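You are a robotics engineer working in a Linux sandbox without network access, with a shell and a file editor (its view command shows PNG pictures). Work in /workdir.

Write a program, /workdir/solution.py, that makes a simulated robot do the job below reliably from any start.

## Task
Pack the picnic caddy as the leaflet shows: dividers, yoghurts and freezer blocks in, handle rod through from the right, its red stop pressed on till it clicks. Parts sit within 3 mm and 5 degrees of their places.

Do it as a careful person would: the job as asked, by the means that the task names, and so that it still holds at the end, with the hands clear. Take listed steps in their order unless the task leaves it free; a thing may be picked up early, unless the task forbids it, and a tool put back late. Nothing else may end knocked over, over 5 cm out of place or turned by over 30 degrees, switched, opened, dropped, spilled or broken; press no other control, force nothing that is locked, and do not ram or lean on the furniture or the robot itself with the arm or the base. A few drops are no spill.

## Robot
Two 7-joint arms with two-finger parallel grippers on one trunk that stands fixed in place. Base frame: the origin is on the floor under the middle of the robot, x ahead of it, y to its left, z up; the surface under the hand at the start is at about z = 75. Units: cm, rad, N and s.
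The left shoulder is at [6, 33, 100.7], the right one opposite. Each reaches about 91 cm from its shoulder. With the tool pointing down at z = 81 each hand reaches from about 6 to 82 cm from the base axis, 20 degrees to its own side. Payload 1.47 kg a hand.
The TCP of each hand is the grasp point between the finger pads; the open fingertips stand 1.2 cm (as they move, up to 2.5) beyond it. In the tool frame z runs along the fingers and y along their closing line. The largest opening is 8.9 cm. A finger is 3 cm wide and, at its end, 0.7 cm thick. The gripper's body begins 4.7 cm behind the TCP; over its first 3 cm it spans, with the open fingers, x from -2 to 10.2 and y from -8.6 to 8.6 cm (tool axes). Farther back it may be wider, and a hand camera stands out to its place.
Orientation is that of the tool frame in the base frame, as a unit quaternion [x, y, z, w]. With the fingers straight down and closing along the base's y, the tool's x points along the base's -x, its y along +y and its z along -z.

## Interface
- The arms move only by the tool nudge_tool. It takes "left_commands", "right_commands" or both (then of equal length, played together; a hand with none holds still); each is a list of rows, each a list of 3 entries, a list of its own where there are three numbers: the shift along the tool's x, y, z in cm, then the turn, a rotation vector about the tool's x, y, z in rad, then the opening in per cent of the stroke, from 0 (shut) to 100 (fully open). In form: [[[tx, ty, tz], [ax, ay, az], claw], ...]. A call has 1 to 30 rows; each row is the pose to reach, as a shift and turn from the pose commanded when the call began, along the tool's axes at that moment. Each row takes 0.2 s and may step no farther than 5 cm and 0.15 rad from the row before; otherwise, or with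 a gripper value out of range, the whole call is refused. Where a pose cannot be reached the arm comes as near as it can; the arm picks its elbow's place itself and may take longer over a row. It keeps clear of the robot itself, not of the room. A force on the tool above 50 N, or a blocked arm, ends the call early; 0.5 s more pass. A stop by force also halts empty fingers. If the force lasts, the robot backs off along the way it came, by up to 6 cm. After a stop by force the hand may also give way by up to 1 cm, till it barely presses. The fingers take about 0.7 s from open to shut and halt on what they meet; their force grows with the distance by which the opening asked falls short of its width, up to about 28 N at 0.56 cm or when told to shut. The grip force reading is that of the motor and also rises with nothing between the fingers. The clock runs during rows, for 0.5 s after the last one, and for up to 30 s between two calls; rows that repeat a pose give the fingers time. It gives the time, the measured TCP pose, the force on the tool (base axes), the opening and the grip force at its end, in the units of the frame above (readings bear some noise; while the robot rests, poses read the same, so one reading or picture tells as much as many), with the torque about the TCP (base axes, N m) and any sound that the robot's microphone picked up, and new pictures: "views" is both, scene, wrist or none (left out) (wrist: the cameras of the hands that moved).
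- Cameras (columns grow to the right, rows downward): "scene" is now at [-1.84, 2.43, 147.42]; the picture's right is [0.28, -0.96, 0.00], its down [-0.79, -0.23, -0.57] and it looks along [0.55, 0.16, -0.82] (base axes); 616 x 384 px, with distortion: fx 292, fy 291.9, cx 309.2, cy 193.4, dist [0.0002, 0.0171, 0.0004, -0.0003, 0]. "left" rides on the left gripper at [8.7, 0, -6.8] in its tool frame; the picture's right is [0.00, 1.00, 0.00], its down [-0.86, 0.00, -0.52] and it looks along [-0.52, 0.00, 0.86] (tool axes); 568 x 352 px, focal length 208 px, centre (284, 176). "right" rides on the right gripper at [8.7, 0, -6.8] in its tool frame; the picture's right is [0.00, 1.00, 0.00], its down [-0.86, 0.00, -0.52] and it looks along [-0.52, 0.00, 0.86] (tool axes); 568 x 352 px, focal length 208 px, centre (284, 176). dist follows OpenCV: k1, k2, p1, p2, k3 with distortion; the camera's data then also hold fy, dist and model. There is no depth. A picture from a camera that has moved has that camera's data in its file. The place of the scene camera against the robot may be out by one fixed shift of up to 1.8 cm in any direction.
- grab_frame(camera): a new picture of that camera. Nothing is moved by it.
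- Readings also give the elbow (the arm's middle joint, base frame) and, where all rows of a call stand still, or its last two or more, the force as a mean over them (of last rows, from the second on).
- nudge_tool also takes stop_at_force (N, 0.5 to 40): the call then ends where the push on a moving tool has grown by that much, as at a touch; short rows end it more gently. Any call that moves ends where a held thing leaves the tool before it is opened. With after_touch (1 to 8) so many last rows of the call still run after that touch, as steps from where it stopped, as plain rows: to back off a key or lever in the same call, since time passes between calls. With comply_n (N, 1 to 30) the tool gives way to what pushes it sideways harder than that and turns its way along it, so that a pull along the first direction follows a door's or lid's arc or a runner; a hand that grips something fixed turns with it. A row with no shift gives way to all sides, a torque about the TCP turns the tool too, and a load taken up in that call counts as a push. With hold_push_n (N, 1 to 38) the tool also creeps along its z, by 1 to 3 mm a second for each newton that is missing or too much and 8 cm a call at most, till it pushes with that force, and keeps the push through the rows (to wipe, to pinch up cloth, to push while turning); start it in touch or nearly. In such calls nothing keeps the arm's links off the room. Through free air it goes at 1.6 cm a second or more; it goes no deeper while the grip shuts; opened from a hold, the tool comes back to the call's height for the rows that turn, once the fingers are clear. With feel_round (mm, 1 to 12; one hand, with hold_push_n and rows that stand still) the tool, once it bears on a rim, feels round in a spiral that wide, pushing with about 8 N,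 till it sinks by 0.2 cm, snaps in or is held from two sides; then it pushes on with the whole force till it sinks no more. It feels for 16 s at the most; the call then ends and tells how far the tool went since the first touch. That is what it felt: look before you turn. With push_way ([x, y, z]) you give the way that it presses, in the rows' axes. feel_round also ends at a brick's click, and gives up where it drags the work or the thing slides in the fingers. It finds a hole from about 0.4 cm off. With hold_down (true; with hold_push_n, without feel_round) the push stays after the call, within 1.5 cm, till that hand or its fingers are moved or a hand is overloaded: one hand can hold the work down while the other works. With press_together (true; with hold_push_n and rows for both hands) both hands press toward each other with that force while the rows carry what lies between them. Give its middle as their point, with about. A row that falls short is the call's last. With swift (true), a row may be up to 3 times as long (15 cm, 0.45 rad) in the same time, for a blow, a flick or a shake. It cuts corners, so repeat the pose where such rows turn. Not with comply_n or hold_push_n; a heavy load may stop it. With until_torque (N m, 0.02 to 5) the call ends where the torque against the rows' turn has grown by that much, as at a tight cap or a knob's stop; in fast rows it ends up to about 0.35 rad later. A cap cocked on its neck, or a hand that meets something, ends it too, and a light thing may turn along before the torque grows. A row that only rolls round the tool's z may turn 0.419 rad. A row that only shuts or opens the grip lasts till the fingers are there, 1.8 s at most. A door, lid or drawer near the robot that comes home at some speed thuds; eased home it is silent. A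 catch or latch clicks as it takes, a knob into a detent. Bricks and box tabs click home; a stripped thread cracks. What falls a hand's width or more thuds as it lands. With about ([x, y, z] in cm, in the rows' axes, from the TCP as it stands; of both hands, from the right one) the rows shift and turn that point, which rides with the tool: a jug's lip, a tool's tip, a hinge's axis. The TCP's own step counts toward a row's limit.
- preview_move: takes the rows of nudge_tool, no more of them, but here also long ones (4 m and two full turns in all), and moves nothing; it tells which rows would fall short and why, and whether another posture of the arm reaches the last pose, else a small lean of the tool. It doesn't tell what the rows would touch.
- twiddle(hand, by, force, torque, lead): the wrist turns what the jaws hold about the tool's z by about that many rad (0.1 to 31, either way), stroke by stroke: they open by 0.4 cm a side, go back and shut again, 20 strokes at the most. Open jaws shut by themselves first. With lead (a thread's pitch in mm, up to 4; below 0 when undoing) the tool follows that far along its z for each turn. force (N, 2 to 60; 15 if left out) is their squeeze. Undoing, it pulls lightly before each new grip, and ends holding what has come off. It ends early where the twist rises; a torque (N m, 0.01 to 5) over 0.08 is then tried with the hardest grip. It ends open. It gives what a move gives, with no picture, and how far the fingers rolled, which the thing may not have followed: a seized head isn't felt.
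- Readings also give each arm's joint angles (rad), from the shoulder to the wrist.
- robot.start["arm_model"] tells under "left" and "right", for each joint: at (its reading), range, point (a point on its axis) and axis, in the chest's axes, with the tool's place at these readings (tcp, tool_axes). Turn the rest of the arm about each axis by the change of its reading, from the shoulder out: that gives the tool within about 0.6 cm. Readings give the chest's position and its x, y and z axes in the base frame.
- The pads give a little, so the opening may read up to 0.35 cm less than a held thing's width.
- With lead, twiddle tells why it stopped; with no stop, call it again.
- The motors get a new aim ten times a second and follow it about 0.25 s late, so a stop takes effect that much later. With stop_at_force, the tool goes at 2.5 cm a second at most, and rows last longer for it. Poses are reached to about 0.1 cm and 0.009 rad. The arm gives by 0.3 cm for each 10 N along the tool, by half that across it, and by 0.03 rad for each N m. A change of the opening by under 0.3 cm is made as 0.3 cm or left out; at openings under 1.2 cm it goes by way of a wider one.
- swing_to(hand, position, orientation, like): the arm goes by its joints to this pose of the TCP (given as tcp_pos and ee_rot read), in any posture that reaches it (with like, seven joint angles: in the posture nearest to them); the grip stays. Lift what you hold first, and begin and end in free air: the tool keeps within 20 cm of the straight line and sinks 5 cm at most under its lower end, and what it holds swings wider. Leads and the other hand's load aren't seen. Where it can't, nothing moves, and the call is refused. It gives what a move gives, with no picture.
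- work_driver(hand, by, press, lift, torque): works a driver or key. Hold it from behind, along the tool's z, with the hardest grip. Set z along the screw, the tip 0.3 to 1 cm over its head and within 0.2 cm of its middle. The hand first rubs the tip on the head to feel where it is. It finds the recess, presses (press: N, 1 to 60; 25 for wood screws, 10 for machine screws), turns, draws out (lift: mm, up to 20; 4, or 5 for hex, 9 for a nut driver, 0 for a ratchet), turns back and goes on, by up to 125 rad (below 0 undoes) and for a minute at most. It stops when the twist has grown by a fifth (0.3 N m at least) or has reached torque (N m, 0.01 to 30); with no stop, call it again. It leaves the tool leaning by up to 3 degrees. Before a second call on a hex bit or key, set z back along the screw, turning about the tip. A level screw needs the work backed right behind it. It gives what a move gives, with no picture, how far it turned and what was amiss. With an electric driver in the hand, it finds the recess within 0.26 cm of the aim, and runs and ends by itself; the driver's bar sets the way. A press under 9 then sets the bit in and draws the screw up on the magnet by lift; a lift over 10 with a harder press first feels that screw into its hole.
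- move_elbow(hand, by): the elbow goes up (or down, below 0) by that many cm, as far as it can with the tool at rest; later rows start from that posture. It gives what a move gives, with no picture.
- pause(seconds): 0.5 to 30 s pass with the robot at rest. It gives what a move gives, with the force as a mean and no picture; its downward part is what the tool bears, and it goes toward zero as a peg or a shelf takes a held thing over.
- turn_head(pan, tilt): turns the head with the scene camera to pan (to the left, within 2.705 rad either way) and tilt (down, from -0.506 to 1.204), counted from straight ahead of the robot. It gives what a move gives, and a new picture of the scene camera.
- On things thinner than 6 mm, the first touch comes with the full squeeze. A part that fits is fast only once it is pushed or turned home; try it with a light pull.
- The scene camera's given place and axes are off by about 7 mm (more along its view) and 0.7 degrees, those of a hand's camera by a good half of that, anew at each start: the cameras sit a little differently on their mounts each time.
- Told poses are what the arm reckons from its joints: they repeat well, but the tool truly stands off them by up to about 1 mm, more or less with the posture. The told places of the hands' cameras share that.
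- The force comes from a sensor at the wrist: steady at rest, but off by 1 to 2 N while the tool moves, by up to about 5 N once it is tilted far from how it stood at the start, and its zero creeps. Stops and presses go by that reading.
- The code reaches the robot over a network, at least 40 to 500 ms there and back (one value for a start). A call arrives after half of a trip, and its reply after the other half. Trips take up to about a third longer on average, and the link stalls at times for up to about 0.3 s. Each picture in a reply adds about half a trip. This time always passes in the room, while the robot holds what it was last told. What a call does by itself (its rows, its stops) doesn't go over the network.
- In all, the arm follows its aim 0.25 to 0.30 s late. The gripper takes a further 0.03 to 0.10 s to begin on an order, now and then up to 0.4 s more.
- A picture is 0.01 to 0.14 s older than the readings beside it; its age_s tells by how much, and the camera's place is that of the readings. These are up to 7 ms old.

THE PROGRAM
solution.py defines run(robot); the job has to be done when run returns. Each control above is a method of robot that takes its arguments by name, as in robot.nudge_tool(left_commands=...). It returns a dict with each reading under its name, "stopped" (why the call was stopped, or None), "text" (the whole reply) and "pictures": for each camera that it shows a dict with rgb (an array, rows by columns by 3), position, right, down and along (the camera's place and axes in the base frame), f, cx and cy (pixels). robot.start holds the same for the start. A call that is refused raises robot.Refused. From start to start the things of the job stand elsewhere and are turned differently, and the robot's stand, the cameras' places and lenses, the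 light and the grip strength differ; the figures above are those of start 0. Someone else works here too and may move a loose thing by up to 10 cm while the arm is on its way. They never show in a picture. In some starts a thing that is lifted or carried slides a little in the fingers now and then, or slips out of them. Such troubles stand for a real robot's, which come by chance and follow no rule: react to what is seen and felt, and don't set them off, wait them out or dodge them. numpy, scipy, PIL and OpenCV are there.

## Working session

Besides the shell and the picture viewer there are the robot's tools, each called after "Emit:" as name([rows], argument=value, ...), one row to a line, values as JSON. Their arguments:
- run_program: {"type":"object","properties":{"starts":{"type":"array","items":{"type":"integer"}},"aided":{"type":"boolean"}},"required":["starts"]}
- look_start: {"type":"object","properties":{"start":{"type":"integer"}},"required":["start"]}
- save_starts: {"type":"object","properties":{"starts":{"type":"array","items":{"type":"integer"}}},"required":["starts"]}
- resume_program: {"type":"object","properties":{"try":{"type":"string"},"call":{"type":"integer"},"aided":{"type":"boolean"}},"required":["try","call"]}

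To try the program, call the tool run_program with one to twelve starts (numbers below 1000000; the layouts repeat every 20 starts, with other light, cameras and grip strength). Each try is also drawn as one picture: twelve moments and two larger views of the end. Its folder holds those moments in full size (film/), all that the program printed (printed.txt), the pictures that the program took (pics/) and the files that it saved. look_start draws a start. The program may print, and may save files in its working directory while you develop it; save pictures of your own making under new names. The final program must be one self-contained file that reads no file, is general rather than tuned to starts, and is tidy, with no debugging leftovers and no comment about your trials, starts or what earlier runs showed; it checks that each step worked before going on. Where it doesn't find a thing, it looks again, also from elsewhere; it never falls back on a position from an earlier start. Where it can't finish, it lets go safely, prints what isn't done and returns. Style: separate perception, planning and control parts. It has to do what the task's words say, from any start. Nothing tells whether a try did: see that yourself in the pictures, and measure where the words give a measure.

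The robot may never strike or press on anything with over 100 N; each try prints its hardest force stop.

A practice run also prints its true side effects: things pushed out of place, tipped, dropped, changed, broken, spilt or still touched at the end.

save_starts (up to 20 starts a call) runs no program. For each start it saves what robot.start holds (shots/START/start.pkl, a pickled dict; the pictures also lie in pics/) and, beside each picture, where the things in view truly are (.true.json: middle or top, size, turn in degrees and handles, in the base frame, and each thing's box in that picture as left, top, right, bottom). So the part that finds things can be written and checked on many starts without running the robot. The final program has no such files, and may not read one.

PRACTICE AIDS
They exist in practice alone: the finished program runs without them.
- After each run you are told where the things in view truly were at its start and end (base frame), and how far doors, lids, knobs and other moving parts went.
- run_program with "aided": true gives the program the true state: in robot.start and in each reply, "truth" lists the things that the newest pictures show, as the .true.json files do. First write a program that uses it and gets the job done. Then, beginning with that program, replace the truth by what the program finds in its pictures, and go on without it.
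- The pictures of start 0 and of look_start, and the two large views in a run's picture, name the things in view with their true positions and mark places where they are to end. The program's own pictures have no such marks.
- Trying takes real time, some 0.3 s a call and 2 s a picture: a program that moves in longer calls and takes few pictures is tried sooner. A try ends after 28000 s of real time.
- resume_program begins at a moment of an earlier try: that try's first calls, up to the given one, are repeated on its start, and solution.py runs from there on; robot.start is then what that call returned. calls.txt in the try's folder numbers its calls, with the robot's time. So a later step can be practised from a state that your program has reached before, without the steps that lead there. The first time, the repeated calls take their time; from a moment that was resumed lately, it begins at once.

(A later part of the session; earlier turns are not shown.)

```bash
cd /workdir && cat src/e_ways.py
```

```text
# ======================================================================================
# Planning: grips
# ======================================================================================

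Way = namedtuple('Way', 'hand part grip opening')
Nudge = namedtuple('Nudge', 'hand tool stroke by_the_top')
AWKWARD, TOO_HARD = 5.0, 10.0
LEAST_OPENING = 1.25
SLANTS = (-12, 12, -24, 24)
ELBOW_ROOM = 37


def spins(kind):
    """The turns about its upright that leave a part the same."""
    return range(0, 360, 180 if 'divider' in kind else 90 if kind == 'freezer block' else 10)


def all_round(kind, options):
    return [(cost, turn(Z, yaw) @ grip) for cost, grip in options for yaw in spins(kind)]


def top_grips(kind, pitches):
    """Tool poses in the frame of a divider, yoghurt or block that take it by its top, as it goes in.

    Each has a cost, which is higher where it is shallow, off the middle or slanted.
    """
    if 'divider' in kind:
        heights = (0, -0.7), (0.6, 0.5), (2.0, 1.3)
        offsets = [(0, 0), (1, -2.2), (1, 2.2)] if 'short' in kind else [(0, -2.84), (0, 2.84)]
    elif kind == 'freezer block':
        heights, offsets = ((0, 1.0), (0.6, 2.0), (0.9, 2.7)), [(0, 0)]
    else:
        heights, offsets = ((0, 1.8), (0.4, 2.6), (0.9, 3.5)), [(0, 0), (0.2, -0.6), (0.2, 0.6)]
    back = shift(z=1 - fingertip(WIDTHS[kind]))
    grips = [(shallow + aside + abs(pitch) / 30, pointing((offset, 0, height + 1), 0, pitch) @ back)
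             for pitch, (shallow, height), (aside, offset) in product(pitches, heights, offsets)]
    if kind == 'freezer block' and 0 in pitches:
        grips.append((3.0, pointing((0, 0, CAP_FOOT + 0.2 + fingertip(CAP_WIDTH)), 0)))
    return grips


def side_grips(kind):
    """Grips, with their costs, for a fallen part: they leave its top to the other hand, or let the stop be tipped."""
    if 'divider' in kind:
        stations = list(zip((0, 0.4, 0.6, 0.7), (3.9, 2.0, 1.0, 0) if 'short' in kind else (2.84, 8.5, 6.0, 0)))
        depths = (0, 1.2), (0.4, 0.6), (1.6, 0.15)
        tilts = [(tilt, DIVIDER_HEIGHT / 2 * np.sin(np.radians(abs(tilt)))) for tilt in range(-36, 37, 12)]
        frames = [(shallow + aside + abs(tilt) / 25, shift(side * x) @ turn(X, 90 + tilt) @ shift(z=-depth - dip))
                  for (aside, x), side, (tilt, dip), (shallow, depth) in product(stations, (-1, 1), tilts, depths)]
        frames += [(1, shift(side * (SHAPES[kind].high[0] - inset), 0, 1.2) @ turn(Y, side * 50) @ shift(z=-0.8))
                   for side, inset in product((-1, 1), (0.6, 1.5))]
    elif kind == 'stop':
        frames = [(1, turn(Y, pitch) @ shift(z=-0.25)) for pitch in (0, 25, 65, 90, 115)]
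        frames += [(0, shift(-0.18, 0, -0.33) @ turn(Y, 128))]
    else:
        frames = [(shallow + abs(z + 0.8) / 3 + abs(pitch - 90) / 100, shift(z=z) @ turn(Y, pitch) @ shift(z=-depth))
                  for z, pitch, (shallow, depth) in product((-0.8, -2.2, 1.0), (90, 115, 140), ((0, 1.5), (0.5, 0.7)))]
    frames = [(cost + 1, frame @ TOOL_DOWN @ turn(Z, roll)) for cost, frame in frames for roll in (0, 180)]
    return [(cost, frame @ shift(z=-fingertip(width(kind, frame)))) for cost, frame in frames]


def rod_grip(hand, along, depth=1.2, pitch=0):
    fingertips = turn(Y, -90) @ pointing((along, 0, 0), 180 * (hand == 'right'), pitch)
    return fingertips @ shift(z=depth - fingertip(WIDTHS['rod']))


def rod_grips(hand, stations):
    """Grips on the rod at stations along it, the first of them the best; the wrist may lean to its own side."""
    return [(0.3 * index + cost, rod_grip(hand, along, depth, pitch)) for index, along in enumerate(stations)
            for cost, depth, pitch in ((0, 1.2, 0), (0.8, 0.55, 0), (0.5, 0.8, 16))]


def working_grips(kind):
    """For each hand, the grips with which the rod can be threaded or handed on, or the stop be put on.

    Those leave the stop's open end free: slanted for one that stands, square for one that lies.
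    """
    if kind == 'rod':
        return {'right': rod_grips('right', (5.5, 7.5, 10, 4)),
                'left': [(cost + 0.3, grip) for cost, grip in rod_grips('left', (-4.5, -6.5, -9, -3))]}
    square = pointing((fingertip(WIDTHS['stop']) - 0.85, 0, 0.9), 0, -90)
    return {'left': all_round('stop', [(0, pointing((0.74, 0, 2.4), 0, -45)), (1, square)])}


def any_grips(kind):
    """For each hand, the grips that will do to lift a part."""
    if kind == 'rod':
        return {hand: rod_grips(hand, (0.5, -3, 4)) for hand in HANDS}
    grips = side_grips(kind) + top_grips(kind, () if kind == 'stop' else (0, -24, 24))
    return dict.fromkeys(HANDS, all_round(kind, grips))


def width(kind, grip):
    """How wide a part is between the pads; a divider may be taken across its edges, and a block by its cap."""
    if 'divider' in kind and abs(grip[2, 1]) > 0.5:
        return np.abs(grip[1:3, 1]) @ (DIVIDER_THICKNESS, DIVIDER_HEIGHT)
    by_the_cap = kind == 'freezer block' and apply(grip, fingertip(CAP_WIDTH) * Z)[2] > CAP_FOOT
    return CAP_WIDTH if by_the_cap else WIDTHS[kind]


def release_opening(kind, grip):
    return max(LEAST_OPENING, width(kind, grip) + 0.45)


def overreach(way, tools, out):
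    """How far the fingers of a grip lie beyond the part's near side, seen from a direction."""
    pads = apply(way.grip, np.vstack(gripper_corners(way.opening)[:2]))
    points = way.part.shape.skeleton
    points = points[np.abs(apply(inverse(way.grip), points)[:, 0]) < 4]
    out = out @ way.part.at(tools)[:3, :3]
    return float((points @ out).max() - (pads @ out).min())


def effort(hand, tool, rise):
    """The cost of reaching a pose and the one that far above it; the other arm's side costs extra."""
    most = max(strain(hand, tool), strain(hand, moved(tool, rise * Z)))
    return most + TOO_HARD * (most > 1) + max(0.0, -SIDES[hand] * tool[1, 3] - 10) / 40


def tightness(room):
    return 2 * max(0.0, 0.6 - room) + 4 * (room < 0) + 6 * (room < -0.3) + 2 * TOO_HARD * (room < -0.6)


def failures(table, tool):
    """How often about this tool pose has been tried in vain."""
    return sum(gap(tool, failed)[0] < 1.2 and np.abs((tool * failed)[:3, :3].sum(0)).min() > 0.97
               for failed in table.failed_poses)


def approach(table, part, grip):
    """The cost of the room round a grip, and the opening to come down with.

    Nothing else may get between the fingers. A grip costs more if it has failed, or if the camera won't see the part.
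    """
    tool, shut, options = part.at() @ grip, width(part.kind, grip), []
    obstacles = table.obstacles(part)
    for cost, margin in ((0, 1.7), (0.3, 1.0), (0.6, 0.6)):
        opening = max(LEAST_OPENING, shut + margin)
        options.append((cost + tightness(room_for(tool, opening, obstacles)), opening))
        if options[-1][0] < cost + 0.3:
            break
    cost, opening = min(options)
    others = [other for other in obstacles if other in table.parts and other.carrier is None]
    trapped = others and clearance(gripper_shape(round(shut, 1)), tool, others) < -0.1
    back = inverse(table.caddy.pose)
    unseen = table.caddy.shape.blocks(apply(back @ moved(tool, 4 * Z), CAMERA_PLACE),
                                      apply(back @ part.at(), filling(part.shape, 30))).mean() > 0.7
    return cost + 2 * TOO_HARD * bool(trapped) + 2 * (failures(table, tool) + unseen), opening


def delivery_effort(table, hand, kind, end):
    """The cost of reaching a pose at the caddy; it is best seen with the camera over the caddy's middle."""
    outward = (end - table.caddy.pose)[:3, 3] * [1, 1, 0]
    by_a_gable = kind == 'long divider' or abs(outward @ table.caddy.pose[:3, 0]) > 7
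    return effort(hand, end, 17 if by_a_gable else 12) + 0.1 * (1 + unit(outward) @ end[:3, 0])


def plan_pick(table, parts, targets, pitches=(0,)):
    """The cost of the best way to take one of the parts to one of the target poses, and that way."""
    kind, options = parts[0].kind, []
    for hand in HANDS:
        for cost, grip in all_round(kind, top_grips(kind, pitches)):
            picks = sorted((effort(hand, part.at() @ grip, 10), index) for index, part in enumerate(parts))
            options += [(cost + delivery_effort(table, hand, kind, target @ grip), picks, hand, grip, target)
                        for target in targets]
    least, best = np.inf, None
    for cost, picks, hand, grip, target in sorted(options, key=lambda option: option[0] + option[1][0][0]):
        if cost + picks[0][0] >= least:
            break
        cost += tightness(room_for(target @ grip, release_opening(kind, grip), table.obstacles(*parts)))
        for pick, index in picks:
            if cost + pick < least:
                more, opening = approach(table, parts[index], grip)
                if cost + pick + more < least:
                    least, best = cost + pick + more, Way(hand, parts[index], grip, opening)
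    if least > 1.6 and pitches == (0,):
        return min((least, best), plan_pick(table, parts, targets, SLANTS), key=lambda option: option[0])
    return least, best


def cheapest(options, surcharge):
    """The least total of some (cost, option) pairs, and that option; a surcharge is worked out only as needed."""
    least, best = np.inf, None
    for cost, option in sorted(options, key=lambda pair: pair[0])[:800]:
        if cost >= least:
            break
        total = cost + surcharge(option)
        if total < least:
            least, best = total, option
    return least, best


def plan_lift(table, parts, choices):
    """The cost of the best way to take up one of the parts however it lies, and that way.

    choices maps each hand to the grips that it may use.
    """
    options = []
    for part, hand in product(parts, choices):
        for cost, grip in choices[hand]:
            tool = part.at() @ grip
            if tool[2, 2] < -0.6:
                slant = abs(tool[2, 0]) * (part.kind != 'stop') + 3 * abs(tool[2, 1])
                options.append((cost + slant + effort(hand, tool, 12), (hand, part, grip)))
    cost, best = cheapest(options, lambda option: approach(table, *option[1:])[0])
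    return cost, best and Way(*best, approach(table, *best[1:])[1])


def giving_grips(table, part, place):
    """For each hand, the grips on a part that it will pass on; they cost more if the other can hardly put it in."""
    choices = {}
    for hand, grips in any_grips(part.kind).items():
        onward = min(plan_delivery(table, OTHER[hand], part, place, grip)[0] for _, grip in top_grips(part.kind, (0,)))
        choices[hand] = [(cost + min(onward, 3) / 2, grip) for cost, grip in grips]
    return choices


def plan_fetch(table, parts, place):
    """The cost of the best way to take up one of the parts for a place in the caddy, and that way.

    Parts that have strayed into the caddy go first, and fallen ones last, when there is more room round them.
    """
    def rank(part):
        return part.carrier is None, part.at()[2, 2] < 0.97, floor_under(part.at(), table.trays)

    kind, plans = parts[0].kind, []
    for level in sorted(set(map(rank, parts))):
        group = [part for part in parts if rank(part) == level]
        if not level[1]:
            targets = [table.caddy.pose @ place @ turn(Z, yaw) for yaw in ((0, 180) if 'divider' in kind else (0,))]
            plans.append(plan_pick(table, group, targets))
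        if level[1] or 'divider' in kind and plans[-1][0] > AWKWARD:
            plans.append(plan_lift(table, group, giving_grips(table, group[0], place)))
        if plans[-1][0] < AWKWARD:
            break
    return min(plans, key=lambda plan: plan[0])


def plan_clearing(table, part):
    """The cost of the best way to lift one of a part's close neighbours, the nearest first, and that way.

    The rod and the stop, which need special grips, may be lifted themselves with any other.
    """
    plans = [(np.inf, None)]
    for other in table.parts:
        movable = part.kind in ('rod', 'stop') if other is part else not other.carrier
        room = max(0.0, clearance(part.shape, part.at(), [other], 2.5)) if movable else np.inf
        if room < 2.5:
            cost, way = plan_lift(table, [other], any_grips(other.kind))
            plans.append((cost + 2 * room, way))
    return min(plans, key=lambda plan: plan[0])


def confinement(shape, frame, obstacles):
    """How closely a shape at a pose is hemmed in; 1 for each body that it touches."""
    return sum((1 - clearance(shape, frame, [body], 6) / 6) ** 2 for body in obstacles if body.kind != 'tray')


def strokes(table, part, rolls):
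    """Level strokes that would bring a fallen part more into the open, the best first: with a cost, and its roll.

    What rolls under the fingers goes half as far as they do, and soon gets out from under them.
    """
    frame, obstacles, found = part.at(), table.obstacles(part), []
    across = np.cross(Z, frame[:3, 2]) * rolls
    for yaw, length in product(yaw_of(table.caddy.pose) + np.arange(0, 360, 45), (3, 5, 8, 11, 14, 20)):
        stroke = length * turn(Z, yaw)[:3, 0]
        rolled = stroke @ across / 2
        path = [moved(frame, share * (stroke - rolled * across)) for share in np.linspace(0, 1, 6)]
        gaps = [clearance(part.shape, moved(spot, 0.3 * Z), obstacles, 0) for spot in path]
        before, after = (confinement(part.shape, spot, obstacles) for spot in (path[0], path[-1]))
        inboard = (inverse(table.frame) @ path[-1])[1, 3] > 4 - TABLE_FRONT
        if abs(rolled) < 2.7 and min(gaps) > gaps[0] - 0.15 and after < 0.8 * before and inboard:
            found.append((2 * after / before + length / 20, stroke, abs(rolled)))
    return sorted(found, key=lambda option: option[0])


def touches(spot, along):
    """Tool poses, each with a cost, whose shut fingers touch a spot from above, with their width along a direction."""
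    for facing, (axis, slant) in product((0, 180), [(X, 0), *product((X, Y), (20, -20, 40, -40))]):
        tool = pointing((0, 0, 0), heading(along) + facing) @ turn(axis, slant)
        pads = apply(tool, np.vstack(gripper_corners(0)[:2]))
        yield abs(slant) / 40, moved(tool, spot - pads[pads[:, 2] < pads[:, 2].min() + 0.01].mean(0))


def nudges(table, part):
    """Costs, poses and strokes with which shut fingers draw a part by its top, or sweep it along from behind."""
    frame = part.at()
    plumb = frame[:3, 3] + np.outer(np.arange(0, 6, 0.1), Z)
    top = plumb[part.shape.depth(apply(inverse(frame), plumb)) < 0.1][-1]
    for cost, stroke, rolled in strokes(table, part, bool(part.shape.profile)):
        for slant, tool in touches(top - 0.4 * rolled * unit(stroke), stroke):
            if not slant or rolled < 0.7 * part.shape.high[0]:
                yield cost + slant, tool, stroke, True
    foot = np.r_[frame[:2, 3], floor_under(frame, table.trays)]
    for cost, stroke, _ in strokes(table, part, False)[:3]:
        ahead, across = unit(stroke), np.cross(Z, unit(stroke))
        rear = (((apply(frame, part.shape.skeleton) - foot) @ ahead).min() - 2.0) * ahead
        for spot, aside in product((foot + 0.5 * Z, 0.3 * foot + 0.7 * top), range(-2, 3)):
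            for slant, tool in touches(spot + rear + aside * across, across):
                bite = -clearance(gripper_shape(0), moved(tool, -rear), [part])
                if bite > 0.15:
                    yield cost + slant + 1 - bite + 0.4 * (spot - foot)[2], tool, stroke + 1.3 * ahead, False


def plan_nudge(table, part):
    """The cost of the best way to nudge a fallen part into the open, and that way."""
    def surcharge(nudge):
        room = room_for(nudge.tool, 0, table.obstacles(*[part] * nudge.by_the_top))
        for share in (0.25, 0.5, 0.75, 1) if room > -0.6 else ():
            room = min(room, room_for(moved(nudge.tool, share * nudge.stroke), 0, table.obstacles(part)))
        return tightness(room) + 2 * failures(table, nudge.tool)

    if part.carrier or stands(part.at()) and part.kind != 'stop':
        return np.inf, None
    return cheapest([(cost + effort(hand, tool, 12), Nudge(hand, tool, *rest))
                     for (cost, tool, *rest), hand in product(nudges(table, part), HANDS)], surcharge)


def plan_delivery(table, hand, part, place, grip):
    """The cost of putting a part in its place with a grip, and that place, turned to suit the hand.

    A yoghurt or block is turned only if need be.
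    """
    opening, obstacles = release_opening(part.kind, grip), table.obstacles(part)
    places = [(0.7 * (yaw > 0 and 'divider' not in part.kind), place @ turn(Z, yaw)) for yaw in spins(part.kind)]
    options = [(cost + delivery_effort(table, hand, part.kind, table.caddy.pose @ place @ grip), place)
               for cost, place in places]
    return cheapest(options, lambda place: tightness(room_for(table.caddy.pose @ place @ grip, opening, obstacles)))


def meeting_point(table):
    """Where the hands pass things to each other: over the caddy, or nearer the robot's middle."""
    y = table.caddy.pose[1, 3]
    return apply(table.caddy.pose, (2 + y - np.clip(y, -15, 15), -4, 20))


def plan_handover(table, part, place):
    """For a part that is held by its side: the cost, the pose to hold it out in, and the other hand's grip on its top.

    The hands lean apart equally, each to its own side.
    """
    giver, taker, held = part.carrier, OTHER[part.carrier], inverse(part.pose)
    giving, taking = round(width(part.kind, held) + 1.9, 1), round(WIDTHS[part.kind] + 1.9, 1)

    def meeting(grip):
        up, side = unit(-grip[:3, 2] - held[:3, 2]), SIDES[giver] * unit(grip[:3, 2] - held[:3, 2])
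        attitude = pose(matrix=np.array([np.cross(side, up), side, up]))
        frames = {swing: shift(*meeting_point(table)) @ turn(Z, swing) @ attitude for swing in (0, -25, 25, -50, 50)}
        return min(((abs(swing) / 100 + effort(giver, frame @ held, 4) + effort(taker, frame @ grip, 4), frame)
                    for swing, frame in frames.items()), key=lambda option: option[0])

    def surcharge(grip):
        room = min(separation(gripper_shape(taking), gripper_shape(giving), part.pose @ grip @ shift(z=-back), 1.5)
                   for back in (0, 2, 4))
        cost, frame = meeting(grip)
        arms = gap_between(limbs(giver, frame @ held, giving), limbs(taker, frame @ grip @ shift(z=-6.5), taking))
        return cost + tightness(room - 0.4) + tightness(arms - 1)

    options = [(cost + plan_delivery(table, taker, part, place, grip)[0], grip)
               for cost, grip in top_grips(part.kind, (0, *SLANTS))]
    cost, grip = cheapest(all_round(part.kind, options), surcharge)
    return cost, meeting(grip)[1], grip


def plan_setting_aside(table, part):
    """The cost and the pose of the best free spot for a held part that both hands reach.

    The part stands or lies on its side, as suits the grip. A spot on a tray, or far from the edge, is better.
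    """
    hand, held, span = part.carrier, inverse(part.pose), table.half_gap - 4
    spots = [(0.3 - y / 8, table.frame @ shift(x, y)) for y in (-8, -5, -2, 2) for x in np.linspace(-span, span, 7)]
    spots += [(0, table.trays[1].pose @ shift(x, y, TRAY_FLOOR)) for x in (-11.4, -7.6, -3.8) for y in (-4.6, 0, 4.6)]
    spots += [(0, table.trays[0].pose @ shift(5.5, -2.2, TRAY_FLOOR))] * (part.kind == 'stop')
    stable = [np.eye(4)] + [turn(X, 90) @ turn(Z, yaw) for yaw in spins(part.kind)]
    attitude = at_rest(part.shape, min(stable, key=lambda frame: (frame @ held)[2, 2]))
    options = []
    for (cost, spot), yaw in product(spots, range(0, 360, 90)):
        frame = spot @ turn(Z, yaw) @ attitude
        onward = pointing(frame[:3, 3] + 4 * Z, bearing(OTHER[hand], frame[:3, 3]) + 180)
        cost += 0.5 * (yaw > 0) + effort(hand, frame @ held, 10) + effort(OTHER[hand], onward, 10) * stands(attitude)
        options.append((cost, frame))

    def surcharge(frame):
        cost = (tightness(clearance(part.shape, frame, table.obstacles(*table.trays), 3.0) - 2.0)
                + tightness(clearance(part.shape, moved(frame, 0.1 * Z), table.trays) * 6)
                + tightness(room_for(frame @ held, release_opening(part.kind, held), table.obstacles()) + 0.5))
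        if cost < TOO_HARD and part.kind in ('rod', 'stop'):
            cost += plan_lift(table, [Body(part.kind, frame)], working_grips(part.kind))[0] / 2
        return cost

    return cheapest(options, surcharge)


def probing(kind):
    """Slight changes of a divider's aim, the least first: along it, and across it at either end."""
    def size(offset):
        along, a, b = offset
        return 1.2 * abs(along) + max(abs(a), abs(b)) + abs(a - b) / 2

    offsets = sorted(product((0, -0.07, 0.07), repeat=3), key=size)
    return [flat(along, (a + b) / 2, 0, np.degrees((b - a) / (2 * SHAPES[kind].high[0]))) for along, a, b in offsets]


def square_place(table):
    """Where the caddy is best worked on: label to the robot, clear of the trays and the leaflet, not too near."""
    x, y = (inverse(table.frame) @ table.caddy.pose)[:2, 3]
    slack = max(0.0, table.half_gap - CADDY_HALF_LENGTH - 2.5)
    return table.frame @ shift(np.clip(x, -slack, slack), max(np.clip(y, 3, 5), ELBOW_ROOM + 2.5 - table.frame[0, 3]))


def stands_square(table):
    here = inverse(table.frame) @ table.caddy.pose
    return (abs(yaw_of(here)) < 6 and abs(here[0, 3]) < table.half_gap - CADDY_HALF_LENGTH
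            and -2 < here[1, 3] < 11.5 and table.caddy.pose[0, 3] > ELBOW_ROOM)


def plan_turn(table, goal, lift):
    """The best way to carry the caddy by a wall to a pose, and its poses on the way."""
    caddy, obstacles = table.caddy, table.obstacles(table.caddy, *table.trays)
    here, there = (inverse(table.frame) @ frame for frame in (caddy.pose, goal))
    least = wrap(yaw_of(there) - yaw_of(here))
    options = []
    for sweep in (least, least - np.sign(least) * 360):
        pivot = np.array([0, min(there[1, 3], 6.0)]) if abs(sweep) > 25 else there[:2, 3]
        stations = np.vstack([np.linspace([*here[:2, 3], 0], [*pivot, 0], 5),
                              np.linspace([*pivot, 0], [*pivot, sweep], 2 + int(abs(sweep) / 5)),
                              np.linspace([*pivot, sweep], [*there[:2, 3], sweep], 5)])
        poses = [table.frame @ flat(x, y, lift, yaw_of(here) + yaw) for x, y, yaw in stations]
        cost = abs(sweep) / 360 + tightness(min(clearance(caddy.shape, frame, obstacles) for frame in poses[::2]))
        for hand in HANDS:
            for wall in (FRONT, BACK):
                for yaw in (0, 180):
                    grip = pointing((0, wall * (CADDY_HALF_WIDTH - WIDTHS['caddy'] / 2), WALL_TOP - 0.3), yaw)
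                    reach = max(effort(hand, frame @ grip, 12) for frame in poses[::2])
                    options.append((cost + reach + 3 * bool(table.held_by(hand)), Way(hand, caddy, grip, 3.0), poses))
    return min(options, key=lambda option: option[0])
```

```bash
cd /workdir && cat src/h_job.py
```

```text
# ======================================================================================
# The job
# ======================================================================================

ATTEMPTS = 8
LEVEL, ACROSS_THE_ROD = [0, 1], [1, 2]
GOOD_FIT, FAIR_FIT = 0.65, 0.85


def succeeds(name, action):
    """Carry out an action; if anything goes wrong, say what."""
    try:
        action()
    except Exception as trouble:
        print(f'{name}: {trouble}')
        return False
    return True


class Job:
    """The leaflet's steps. Each can be taken up again from whatever state the table is in."""

    def __init__(self, robot):
        self.table = Table()
        self.pilot = Pilot(robot, self.table)
        self.vain_looks, self.clearings, self.disturbed = 0, 0, False

    def steps(self):
        """Each step's name, its action, and whether it can be made up for when the packing is checked."""
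        return ([('find the kit', self.survey, False), ('turn the label to the front', self.square_caddy, False)]
                + [(f'put in the {kind}', partial(self.put_divider, kind, place), False) for kind, place in DIVIDERS]
                + [(f'put in the {kind}', partial(self.put_item, kind, place), True) for kind, place in ITEMS]
                + [('put in all yoghurts and freezer blocks', self.inspect, False),
                   ('thread the rod', self.put_rod, False), ('press the stop on', self.put_stop, False),
                   ('check the result', self.check, False)])

    def do(self):
        """Take the steps in order; gives the names of those that aren't done."""
        steps = self.steps()
        while steps and (self.attempt(*steps[0][:2]) or steps[0][2]):
            steps.pop(0)
        self.finish()
        return ([name for name, _, _ in steps]
                or [f'seat the {kind}' for kind, place in PLACES if not self.table.seated(kind, place, 1)])

    def attempt(self, name, step):
        self.clearings = 0
        for _ in range(ATTEMPTS):
            if succeeds(name, step):
                return True
            succeeds('recover', self.recover)
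        return False

    def survey(self):
        pilot, table = self.pilot, self.table
        views = pilot.look('scene', *HANDS)
        if self.vain_looks % 3 == 0:
            for view in views:
                balance_white(view)
        for pan in (0.6, -0.6, 0.1) if self.vain_looks else ():
            views += pilot.glance(pan)
        self.vain_looks += 1
        table.sketch(views)
        views = []
        for hand, tray, shares in (('right', 1, (0.0, 0.3)), ('left', 0, (0.15, 0.65))):
            spot = table.trays[tray].pose[:3, 3]
            spots = [spot + share * (table.caddy.pose[:3, 3] - spot) for share in shares]
            views += pilot.circle(hand, *spots, self.vain_looks - 1)
            pilot.park(hand)
        table.calibrate(views, *pilot.look('scene'))
        self.vain_looks = 0

    def recover(self):
        """After trouble: see what the hands still hold, raise them, and find whatever has moved."""
        pilot, table = self.pilot, self.table
        self.disturbed = True
        if not table.known:
            return
        for hand in HANDS:
            part = table.held_by(hand)
            if part is table.caddy:
                self.drop_off(hand)
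            elif part and not pilot.holds(hand):
                table.forget(part, pilot.tools)
                pilot.grip(hand, release_opening(part.kind, inverse(part.pose)))
        for hand in HANDS:
            part = table.held_by(hand)
            pilot.raise_elbow(hand)
            if not self.threaded(part):
                pilot.rise(hand)
                if part and part.doubts:
                    self.put_back(hand)
                    table.forget(part, None)
        table.review(pilot.look('scene', *HANDS))
        if not any(map(table.held_by, HANDS)):
            self.search()

    def threaded(self, part):
        """Whether a part is the rod, and sticks in the right gable."""
        if not part or part.kind != 'rod':
            return False
        hole = apply(inverse(self.pilot.located(part)), (GABLE_INSIDE + 0.3, 0, HOLE_HEIGHT))
        return np.hypot(*hole[:2]) < 0.8 and ROD_TIP - 0.3 < hole[2] < ROD_END

    def search(self):
        """Look for missing parts: first where they were last seen, then all over the table."""
        table = self.table
        spots = table.clues + [body.pose[:3, 3] for body in (table.caddy, *table.trays) if self.vain_looks < 3]
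        table.clues = []
        for spot in spots:
            for part in self.search_round(spot):
                far = np.linalg.norm((part.at()[:3, 3] - spot)[:2]) > 6
                if far and part.support < SURE_SUPPORT and part in table.parts:
                    table.parts.remove(part)
                    self.search_round(part.at()[:3, 3])
        table.clues = table.clues if table.missing() else []
        self.vain_looks = self.vain_looks + 1 if table.missing() else 0

    def search_round(self, spot):
        """If any part is missing, look all round a spot; gives those that were found."""
        table, known = self.table, list(self.table.parts)
        if table.missing():
            views = self.pilot.circle(nearer_hand(spot), spot, spot, self.vain_looks)
            table.review(views)
            table.add_packed(views)
            table.add_missing(views, fallen=True)
        return [part for part in table.parts if part not in known]

    def square_caddy(self):
        pilot, table, caddy = self.pilot, self.table, self.table.caddy
        if stands_square(table):
            return
        goal = square_place(table)
        cost, way, poses = plan_turn(table, goal, 2.8)
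        if cost > 2 * TOO_HARD:
            raise Trouble('no hand can turn the caddy')
        self.put_back(way.hand)
        pilot.park(OTHER[way.hand])
        pilot.pick(way, 2.8)
        pilot.travel(way.hand, thinned([pilot.tools[way.hand]] + [frame @ way.grip for frame in poses], 2.0))
        pilot.set_down(caddy, goal)
        table.rest(caddy, goal)
        pilot.grip(way.hand, way.opening)
        pilot.rise(way.hand)
        views = pilot.look(way.hand, 'scene')
        table.track(views, caddy)
        table.read_label(views)
        if not stands_square(table):
            raise Trouble('the caddy does not face the front')

    def spare(self, kind):
        if not self.table.spare(kind):
            self.search()
        if not self.table.spare(kind):
            raise Trouble(f'no {kind} was found')
        return self.table.spare(kind)

    def in_hand(self, kind):
        """The part of a kind that is held already, if any; anything else, or in doubt, is put back."""
        for hand in HANDS:
            part = self.table.held_by(hand)
            if part and (part.kind != kind or part.doubts):
                self.put_back(hand)
        return next(filter(holder, self.table.of_kind(kind)), None)

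    def take(self, cost, way, what, lift=2.5):
        """Pick a part up; the other hand is parked first, unless it is already up there to watch it go in."""
        if cost > 2 * TOO_HARD:
            raise Trouble(f'there is no way to take the {what}')
        watched = 'divider' in what or what == 'stop'
        if not watched or self.pilot.tools[OTHER[way.hand]][2, 3] < TABLE_TOP + CADDY_HEIGHT + 3:
            self.pilot.park(OTHER[way.hand])
        self.pilot.pick(way, lift)
        return way.part

    def fetch(self, kind, place):
        """Get a part by its top into a hand that reaches its place; gives the part, and its pose in that place."""
        table, part = self.table, self.in_hand(kind)
        if not part:
            cost, way = plan_fetch(table, self.spare(kind), place)
            if cost > TOO_HARD and 'divider' not in kind and way and stands(way.part.at()):
                self.set_aside(self.take(*plan_lift(table, [way.part], any_grips(kind)), kind))
                cost, way = plan_fetch(table, [way.part], place)
            elif way:
                self.make_room(way.part, cost)
            part = self.take(cost, way, kind)
        if part.pose[2, 2] > -0.7:
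            self.hand_over(part, place)
        return part, plan_delivery(table, part.carrier, part, place, inverse(part.pose))[1]

    def take_handle_part(self, part):
        cost, way = plan_lift(self.table, [part], working_grips(part.kind))
        self.make_room(part, cost)
        return self.take(cost, way, part.kind)

    def make_room(self, part, cost):
        """If the best grip on a part costs too much, set something aside or nudge the part into the open."""
        if cost < AWKWARD + 2 * self.clearings:
            return
        (clearing, way), (nudging, nudge) = plan_clearing(self.table, part), plan_nudge(self.table, part)
        if min(clearing, nudging) < min(cost, TOO_HARD):
            self.clearings += 1
            part.doubts += 1
            if clearing < max(nudging, AWKWARD):
                self.take(clearing, way, way.part.kind).doubts += 1
                self.set_aside(way.part)
            else:
                self.pilot.nudge(*nudge)
            raise Trouble(f'room had to be made round the {part.kind}')

    def hand_over(self, part, place):
        """Pass a part that is held by its side to the other hand, which takes it by its top."""
        pilot, giver = self.pilot, part.carrier
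        cost, frame, grip = plan_handover(self.table, part, place)
        if cost > min(AWKWARD + 2 * self.clearings, TOO_HARD):
            self.clearings += 1
            self.set_aside(part)
            self.table.forget(part, None)
            raise Trouble(f'the {part.kind} has to be taken anew')
        pilot.park(OTHER[giver])
        pilot.fly(giver, pilot.above(giver, frame @ inverse(part.pose)))
        pilot.take_over(part, OTHER[giver], grip, 3.5)
        pilot.park(giver)

    def set_aside(self, part):
        cost, frame = plan_setting_aside(self.table, part)
        self.pilot.put_down(part, frame if cost < 2 * TOO_HARD else part.origin)

    def put_divider(self, kind, place):
        pilot, table = self.pilot, self.table
        if table.seated(kind, place, 1):
            return
        if not table.packed():
            self.square_caddy()
        part, place = self.fetch(kind, place)
        hand, hover = part.carrier, shift(z=WALL_TOP - FLOOR_TOP + 0.35) @ place
        pilot.fly(hand, pilot.above(hand, pilot.holding(part, place @ turn(Z, 18 * (kind == 'long divider')))))
        x = place[0, 3] + 2.0 * SIDES[hand] * (kind == 'long divider')
        pilot.watch(OTHER[hand], (x + 19 * SIDES[hand], -19, 25), (x, 0, 6))
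        table.track(pilot.look(*HANDS), table.caddy, part)
        # The long divider only just fits between the gables: it goes down askew and is turned square below.
        near = shift(z=0.9) @ hover @ turn(Z, 18 * (kind == 'long divider'))
        if pilot.feel(hand, pilot.holding(part, near), 6, 0.5):
            raise Trouble('it met something over the caddy')
        if kind == 'long divider':
            pilot.align(part, near, LEVEL, 0.15, 1)
            pilot.feel(hand, pilot.holding(part, hover), 6, 0.5)
        if not any(self.slide_in(part, hover @ change, place) for change in probing(kind)[:15]):
            part.doubts += 1
            raise Trouble('it does not go into its grooves')
        part.pose = inverse(pilot.tools[hand]) @ table.caddy.pose @ place
        pilot.let_go(part)
        table.track(pilot.look(*HANDS), table.caddy, part)

    def slide_in(self, part, aim, place):
        """Lower a divider from a pose over its grooves; if it meets something, raise it again and tell so."""
        pilot, hand = self.pilot, part.carrier
        pilot.align(part, aim, LEVEL, 0.05, 3)
        top, floor = pilot.tools[hand], pilot.holding(part, place)[2, 3]
        bottom = moved(top, (floor - 0.4 - top[2, 3]) * Z)
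        if not pilot.feel(hand, moved(top, -0.95 * Z), 3, 0.08):
            pilot.feel(hand, bottom, 5, 0.17)
        if 0.3 < pilot.tools[hand][2, 3] - floor < 2.0:
            pilot.feel(hand, bottom, 12, 0.12)
        if pilot.tools[hand][2, 3] - floor < 0.3:
            return True
        pilot.go(hand, top, 0.5)
        return False

    def put_item(self, kind, place):
        pilot, table = self.pilot, self.table
        if not table.seated(kind, place, 4):
            part, place = self.fetch(kind, place)
            hand, before = part.carrier, part.pose
            pilot.fly(hand, pilot.above(hand, pilot.holding(part, place)))
            if table.confirm(pilot.look(hand), table.caddy, part) or slide(part, before) > 0.3:
                pilot.watch(OTHER[hand], place[:3, 3] + (19 * SIDES[hand], -19, 22), place[:3, 3] + 11 * Z)
                table.track(pilot.look(*HANDS), table.caddy, part)
            # Unless it has clearly slid, it was seen better before it was gripped.
            if slide(part, before) < 0.35:
                part.pose = before
            else:
                pilot.go(hand, pilot.above(hand, pilot.holding(part, place)))
            self.stand_in(part, place)
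        while self.correct(kind, place):
            pass
        if not table.seated(kind, place, 4):
            raise Trouble('it does not stand in its compartment')

    def correct(self, kind, place):
        """Lift an item that is a little off its place and set it down again, a few times at most; tells if so."""
        table, part = self.table, self.table.seated(kind, place, 4)
        if not part or part.corrections > 2 or table.seated(kind, place, GOOD_FIT):
            return False
        part.corrections += 1
        place = min((place @ turn(Z, yaw) for yaw in spins(kind)), key=lambda option: gap(option, part.pose)[1])
        cost, way = plan_pick(table, [part], [table.caddy.pose @ place])
        if cost < TOO_HARD:
            self.stand_in(self.take(cost, way, kind, 0.6), place)
        return cost < TOO_HARD

    def stand_in(self, part, place):
        pilot, hand = self.pilot, part.carrier
        pilot.set_down(part, self.table.caddy.pose @ place)
        pilot.let_go(part)
        self.table.track(pilot.look(hand), self.table.caddy, part)

    def look_over(self, hand, limit):
        """Look at the caddy from all sides; tells whether every item sits within a limit of misfit."""
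        table, middle = self.table, self.table.caddy.pose[:3, 3]
        table.review(self.pilot.circle(hand, middle, middle), from_above=True)
        self.disturbed = False
        return all(table.seated(kind, place, limit) for kind, place in ITEMS)

    def check(self, limit=1):
        hand = nearer_hand(self.table.caddy.pose[:3, 3])
        self.pilot.park(OTHER[hand])
        return self.look_over(hand, limit)

    def inspect(self):
        """Put right whatever item is off its place; once the rod is in, the fingers have no room for that."""
        for limit in (GOOD_FIT, GOOD_FIT, FAIR_FIT):
            if self.check(limit):
                return
            for kind, place in ITEMS:
                self.put_item(kind, place)

    def put_rod(self):
        """The right hand starts the rod; the left takes it on between the gables and brings it home."""
        pilot, table, caddy = self.pilot, self.table, self.table.caddy
        if table.seated('rod', ROD_HOME, 1.3):
            return
        rod = self.in_hand('rod') or (table.of_kind('rod') or self.spare('rod'))[0]
        if self.threaded(rod) and not holder(rod):
            choices = {'left': rod_grips('left', (ROD_TIP + 4.5, -6.5)), 'right': rod_grips('right', (5.5, 8, 10.3))}
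            self.take(*plan_lift(table, [rod], choices), 'rod', 0)
        if not self.threaded(rod):
            self.fetch_rod(rod)
            if self.disturbed and not self.look_over('left', FAIR_FIT):
                self.put_back('right')
                self.inspect()
                rod = self.spare('rod')[0]
                self.fetch_rod(rod)
            pilot.watch('left', (11, -18, 28), (15, 0, 13))
            self.thread(rod, CADDY_HALF_LENGTH, CADDY_HALF_LENGTH - 3)
        if rod.carrier == 'right':
            pilot.align(rod, rod_place(self.tip(rod)), ACROSS_THE_ROD, 0.15, 1)
            onward = rod_place(CADDY_HALF_LENGTH + 2.7 + ROD_TIP - inverse(rod.pose)[2, 3])
            grip = rod_grip('left', ROD_TIP + 4.5)
            pilot.fly('left', pilot.above('left', caddy.pose @ shift(-4, 0, 4) @ onward @ grip))
            pilot.feel('right', pilot.holding(rod, onward), 9, 0.5)
            pilot.take_over(rod, 'left', grip)
        pilot.watch('right', (12, -21, 24), (-5, 0, 12))
        self.thread(rod, -GABLE_INSIDE, ROD_HOME[0, 3] + ROD_TIP - 0.5)
        pilot.let_go(rod, WIDTHS['rod'] + 1.5)
        table.track(pilot.look(*HANDS), caddy, rod)
        if not table.seated('rod', ROD_HOME, 1.3):
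            raise Trouble('it is not all the way in')

    def fetch_rod(self, rod):
        """Bring the rod before the right gable in the right hand, by way of the left one if need be.

        From then on, the place to put it back to is the empty right tray.
        """
        pilot, table = self.pilot, self.table
        if not holder(rod):
            self.take_handle_part(rod)
        if rod.carrier == 'left':
            meeting = pose(meeting_point(table), table.caddy.pose @ turn(Y, 90))
            pilot.fly('left', pilot.above('left', meeting @ inverse(rod.pose)))
            pilot.take_over(rod, 'right', rod_grip('right', ROD_NECK - 1.8))
        rod.origin = table.trays[1].pose @ shift(z=TRAY_FLOOR + 1.0) @ turn(Y, 90)
        pilot.fly('right', pilot.holding(rod, rod_place(CADDY_HALF_LENGTH + 3)))

    def tip(self, rod):
        return apply(self.pilot.located(rod), ROD_TIP * Z)[0]

    def thread(self, rod, face, end):
        """Bring the rod's tip through the hole in a gable's face, toward an end; both are given by their x."""
        pilot, hand = self.pilot, rod.carrier
        for _ in range(4):
            pilot.align(rod, rod_place(face + 0.6), ACROSS_THE_ROD, 0.1, 4)
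            pilot.feel(hand, pilot.holding(rod, rod_place(end)), 5, 0.17)
            if self.tip(rod) < end + 0.9:
                return
            pilot.go(hand, pilot.holding(rod, rod_place(face + 0.6)), 0.5)
        raise Trouble('its tip does not go through the hole')

    def put_stop(self):
        """The left hand sets the stop on the rod's tip and presses it on; the right backs the rod."""
        pilot, table = self.pilot, self.table
        stop = table.seated('stop', STOP_HOME, 4) or self.fetch_stop()
        if holder(stop):
            pilot.fly('left', pilot.holding(stop, stop_place(4)))
            pilot.watch('right', (-3, -20, 23), (-14, 0, 13))
            pilot.align(stop, stop_place(2.5), ACROSS_THE_ROD, 0.1, 3)
        self.bear_on('right', table.of_kind('rod')[0].pose[0, 3] + ROD_END)
        if holder(stop):
            self.start_stop(stop)
        self.bear_on('left', stop.shape.high[2] - stop.pose[0, 3])
        self.press()

    def fetch_stop(self):
        stop = self.in_hand('stop')
        if not stop:
            stop = self.take_handle_part(self.spare('stop')[0])
            stop.pose = spun(stop.pose, -Z)
        return stop

    def start_stop(self, stop):
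        """Slide the stop over the rod's tip, up to its catch, and leave it there.

        Its distance from the hand that backs the rod tells whether it went on.
        """
        pilot, caddy = self.pilot, self.table.caddy
        self.table.track(pilot.look(*HANDS), caddy)
        before = pilot.holding(stop, stop_place(1.8))
        pilot.go('left', before, 1.0)
        met = pilot.feel('left', pilot.holding(stop, stop_place(-1.2)), 6, 0.12)
        span = (pilot.tools['right'] - stop.at(pilot.tools))[:3, 3] @ caddy.pose[:3, 0] - PAD_HALF_WIDTH
        if not met or span > ROD_HOME[0, 3] + ROD_END - STOP_HOME[0, 3] + 0.62:
            pilot.go('left', before, 0.5)
            raise Trouble('it does not go onto the rod')
        pilot.let_go(stop, WIDTHS['stop'] + 1.5, -4 * caddy.pose[:3, 0] + 2 * Z)
        stop.pose = STOP_HOME

    def bear_on(self, hand, distance):
        """Set the side of the shut fingers against the end of the handle that is this far from the middle."""
        pilot, side = self.pilot, -SIDES[hand]
        spot = side * (distance + PAD_HALF_WIDTH), 0, HOLE_HEIGHT + 1.0
        touch = self.table.caddy.pose @ pointing(spot, 90 + 90 * side)
        pilot.grip(hand, 0)
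        pilot.fly(hand, touch @ shift(1.5))
        if not pilot.feel(hand, touch @ shift(-0.8), 2.5, 0.1):
            raise Trouble(f'the {hand} hand does not meet the end of the handle')

    def press(self):
        """Press stop and rod together between the hands till the stop clicks."""
        pilot, way = self.pilot, 0.0
        pilot.clicked = False
        while not pilot.clicked and way < 3.5 and max(np.linalg.norm(pilot.force(hand)) for hand in HANDS) < 41:
            if pilot.advance_both(0.15):
                way = 0.0
                break
            way += 0.15
        pilot.advance_both(-way - 1.2)
        if not pilot.clicked:
            raise Trouble('it did not click')

    def finish(self):
        """Put down whatever is still held, and take the hands away."""
        for action, hand in product((self.put_back, self.drop_off, self.withdraw), HANDS):
            succeeds('clear up', partial(action, hand))

    def put_back(self, hand):
        pilot, part = self.pilot, self.table.held_by(hand)
        if part and pilot.holds(hand) and not self.threaded(part):
            pilot.put_down(part, part.origin)

    def drop_off(self, hand):
        """Lower what could not be put back till something bears it, and let go."""
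        pilot, part = self.pilot, self.table.held_by(hand)
        if part:
            if pilot.holds(hand):
                pilot.feel(hand, moved(pilot.tools[hand], (TABLE_TOP - pilot.tools[hand][2, 3]) * Z), 4, 0.3)
            pilot.let_go(part)

    def withdraw(self, hand):
        if self.table.caddy and not self.table.held_by(hand):
            self.pilot.park(hand)


def run(robot):
    undone = Job(robot).do()
    print('Not done: ' + '; '.join(undone) if undone else 'The caddy is packed.')
```

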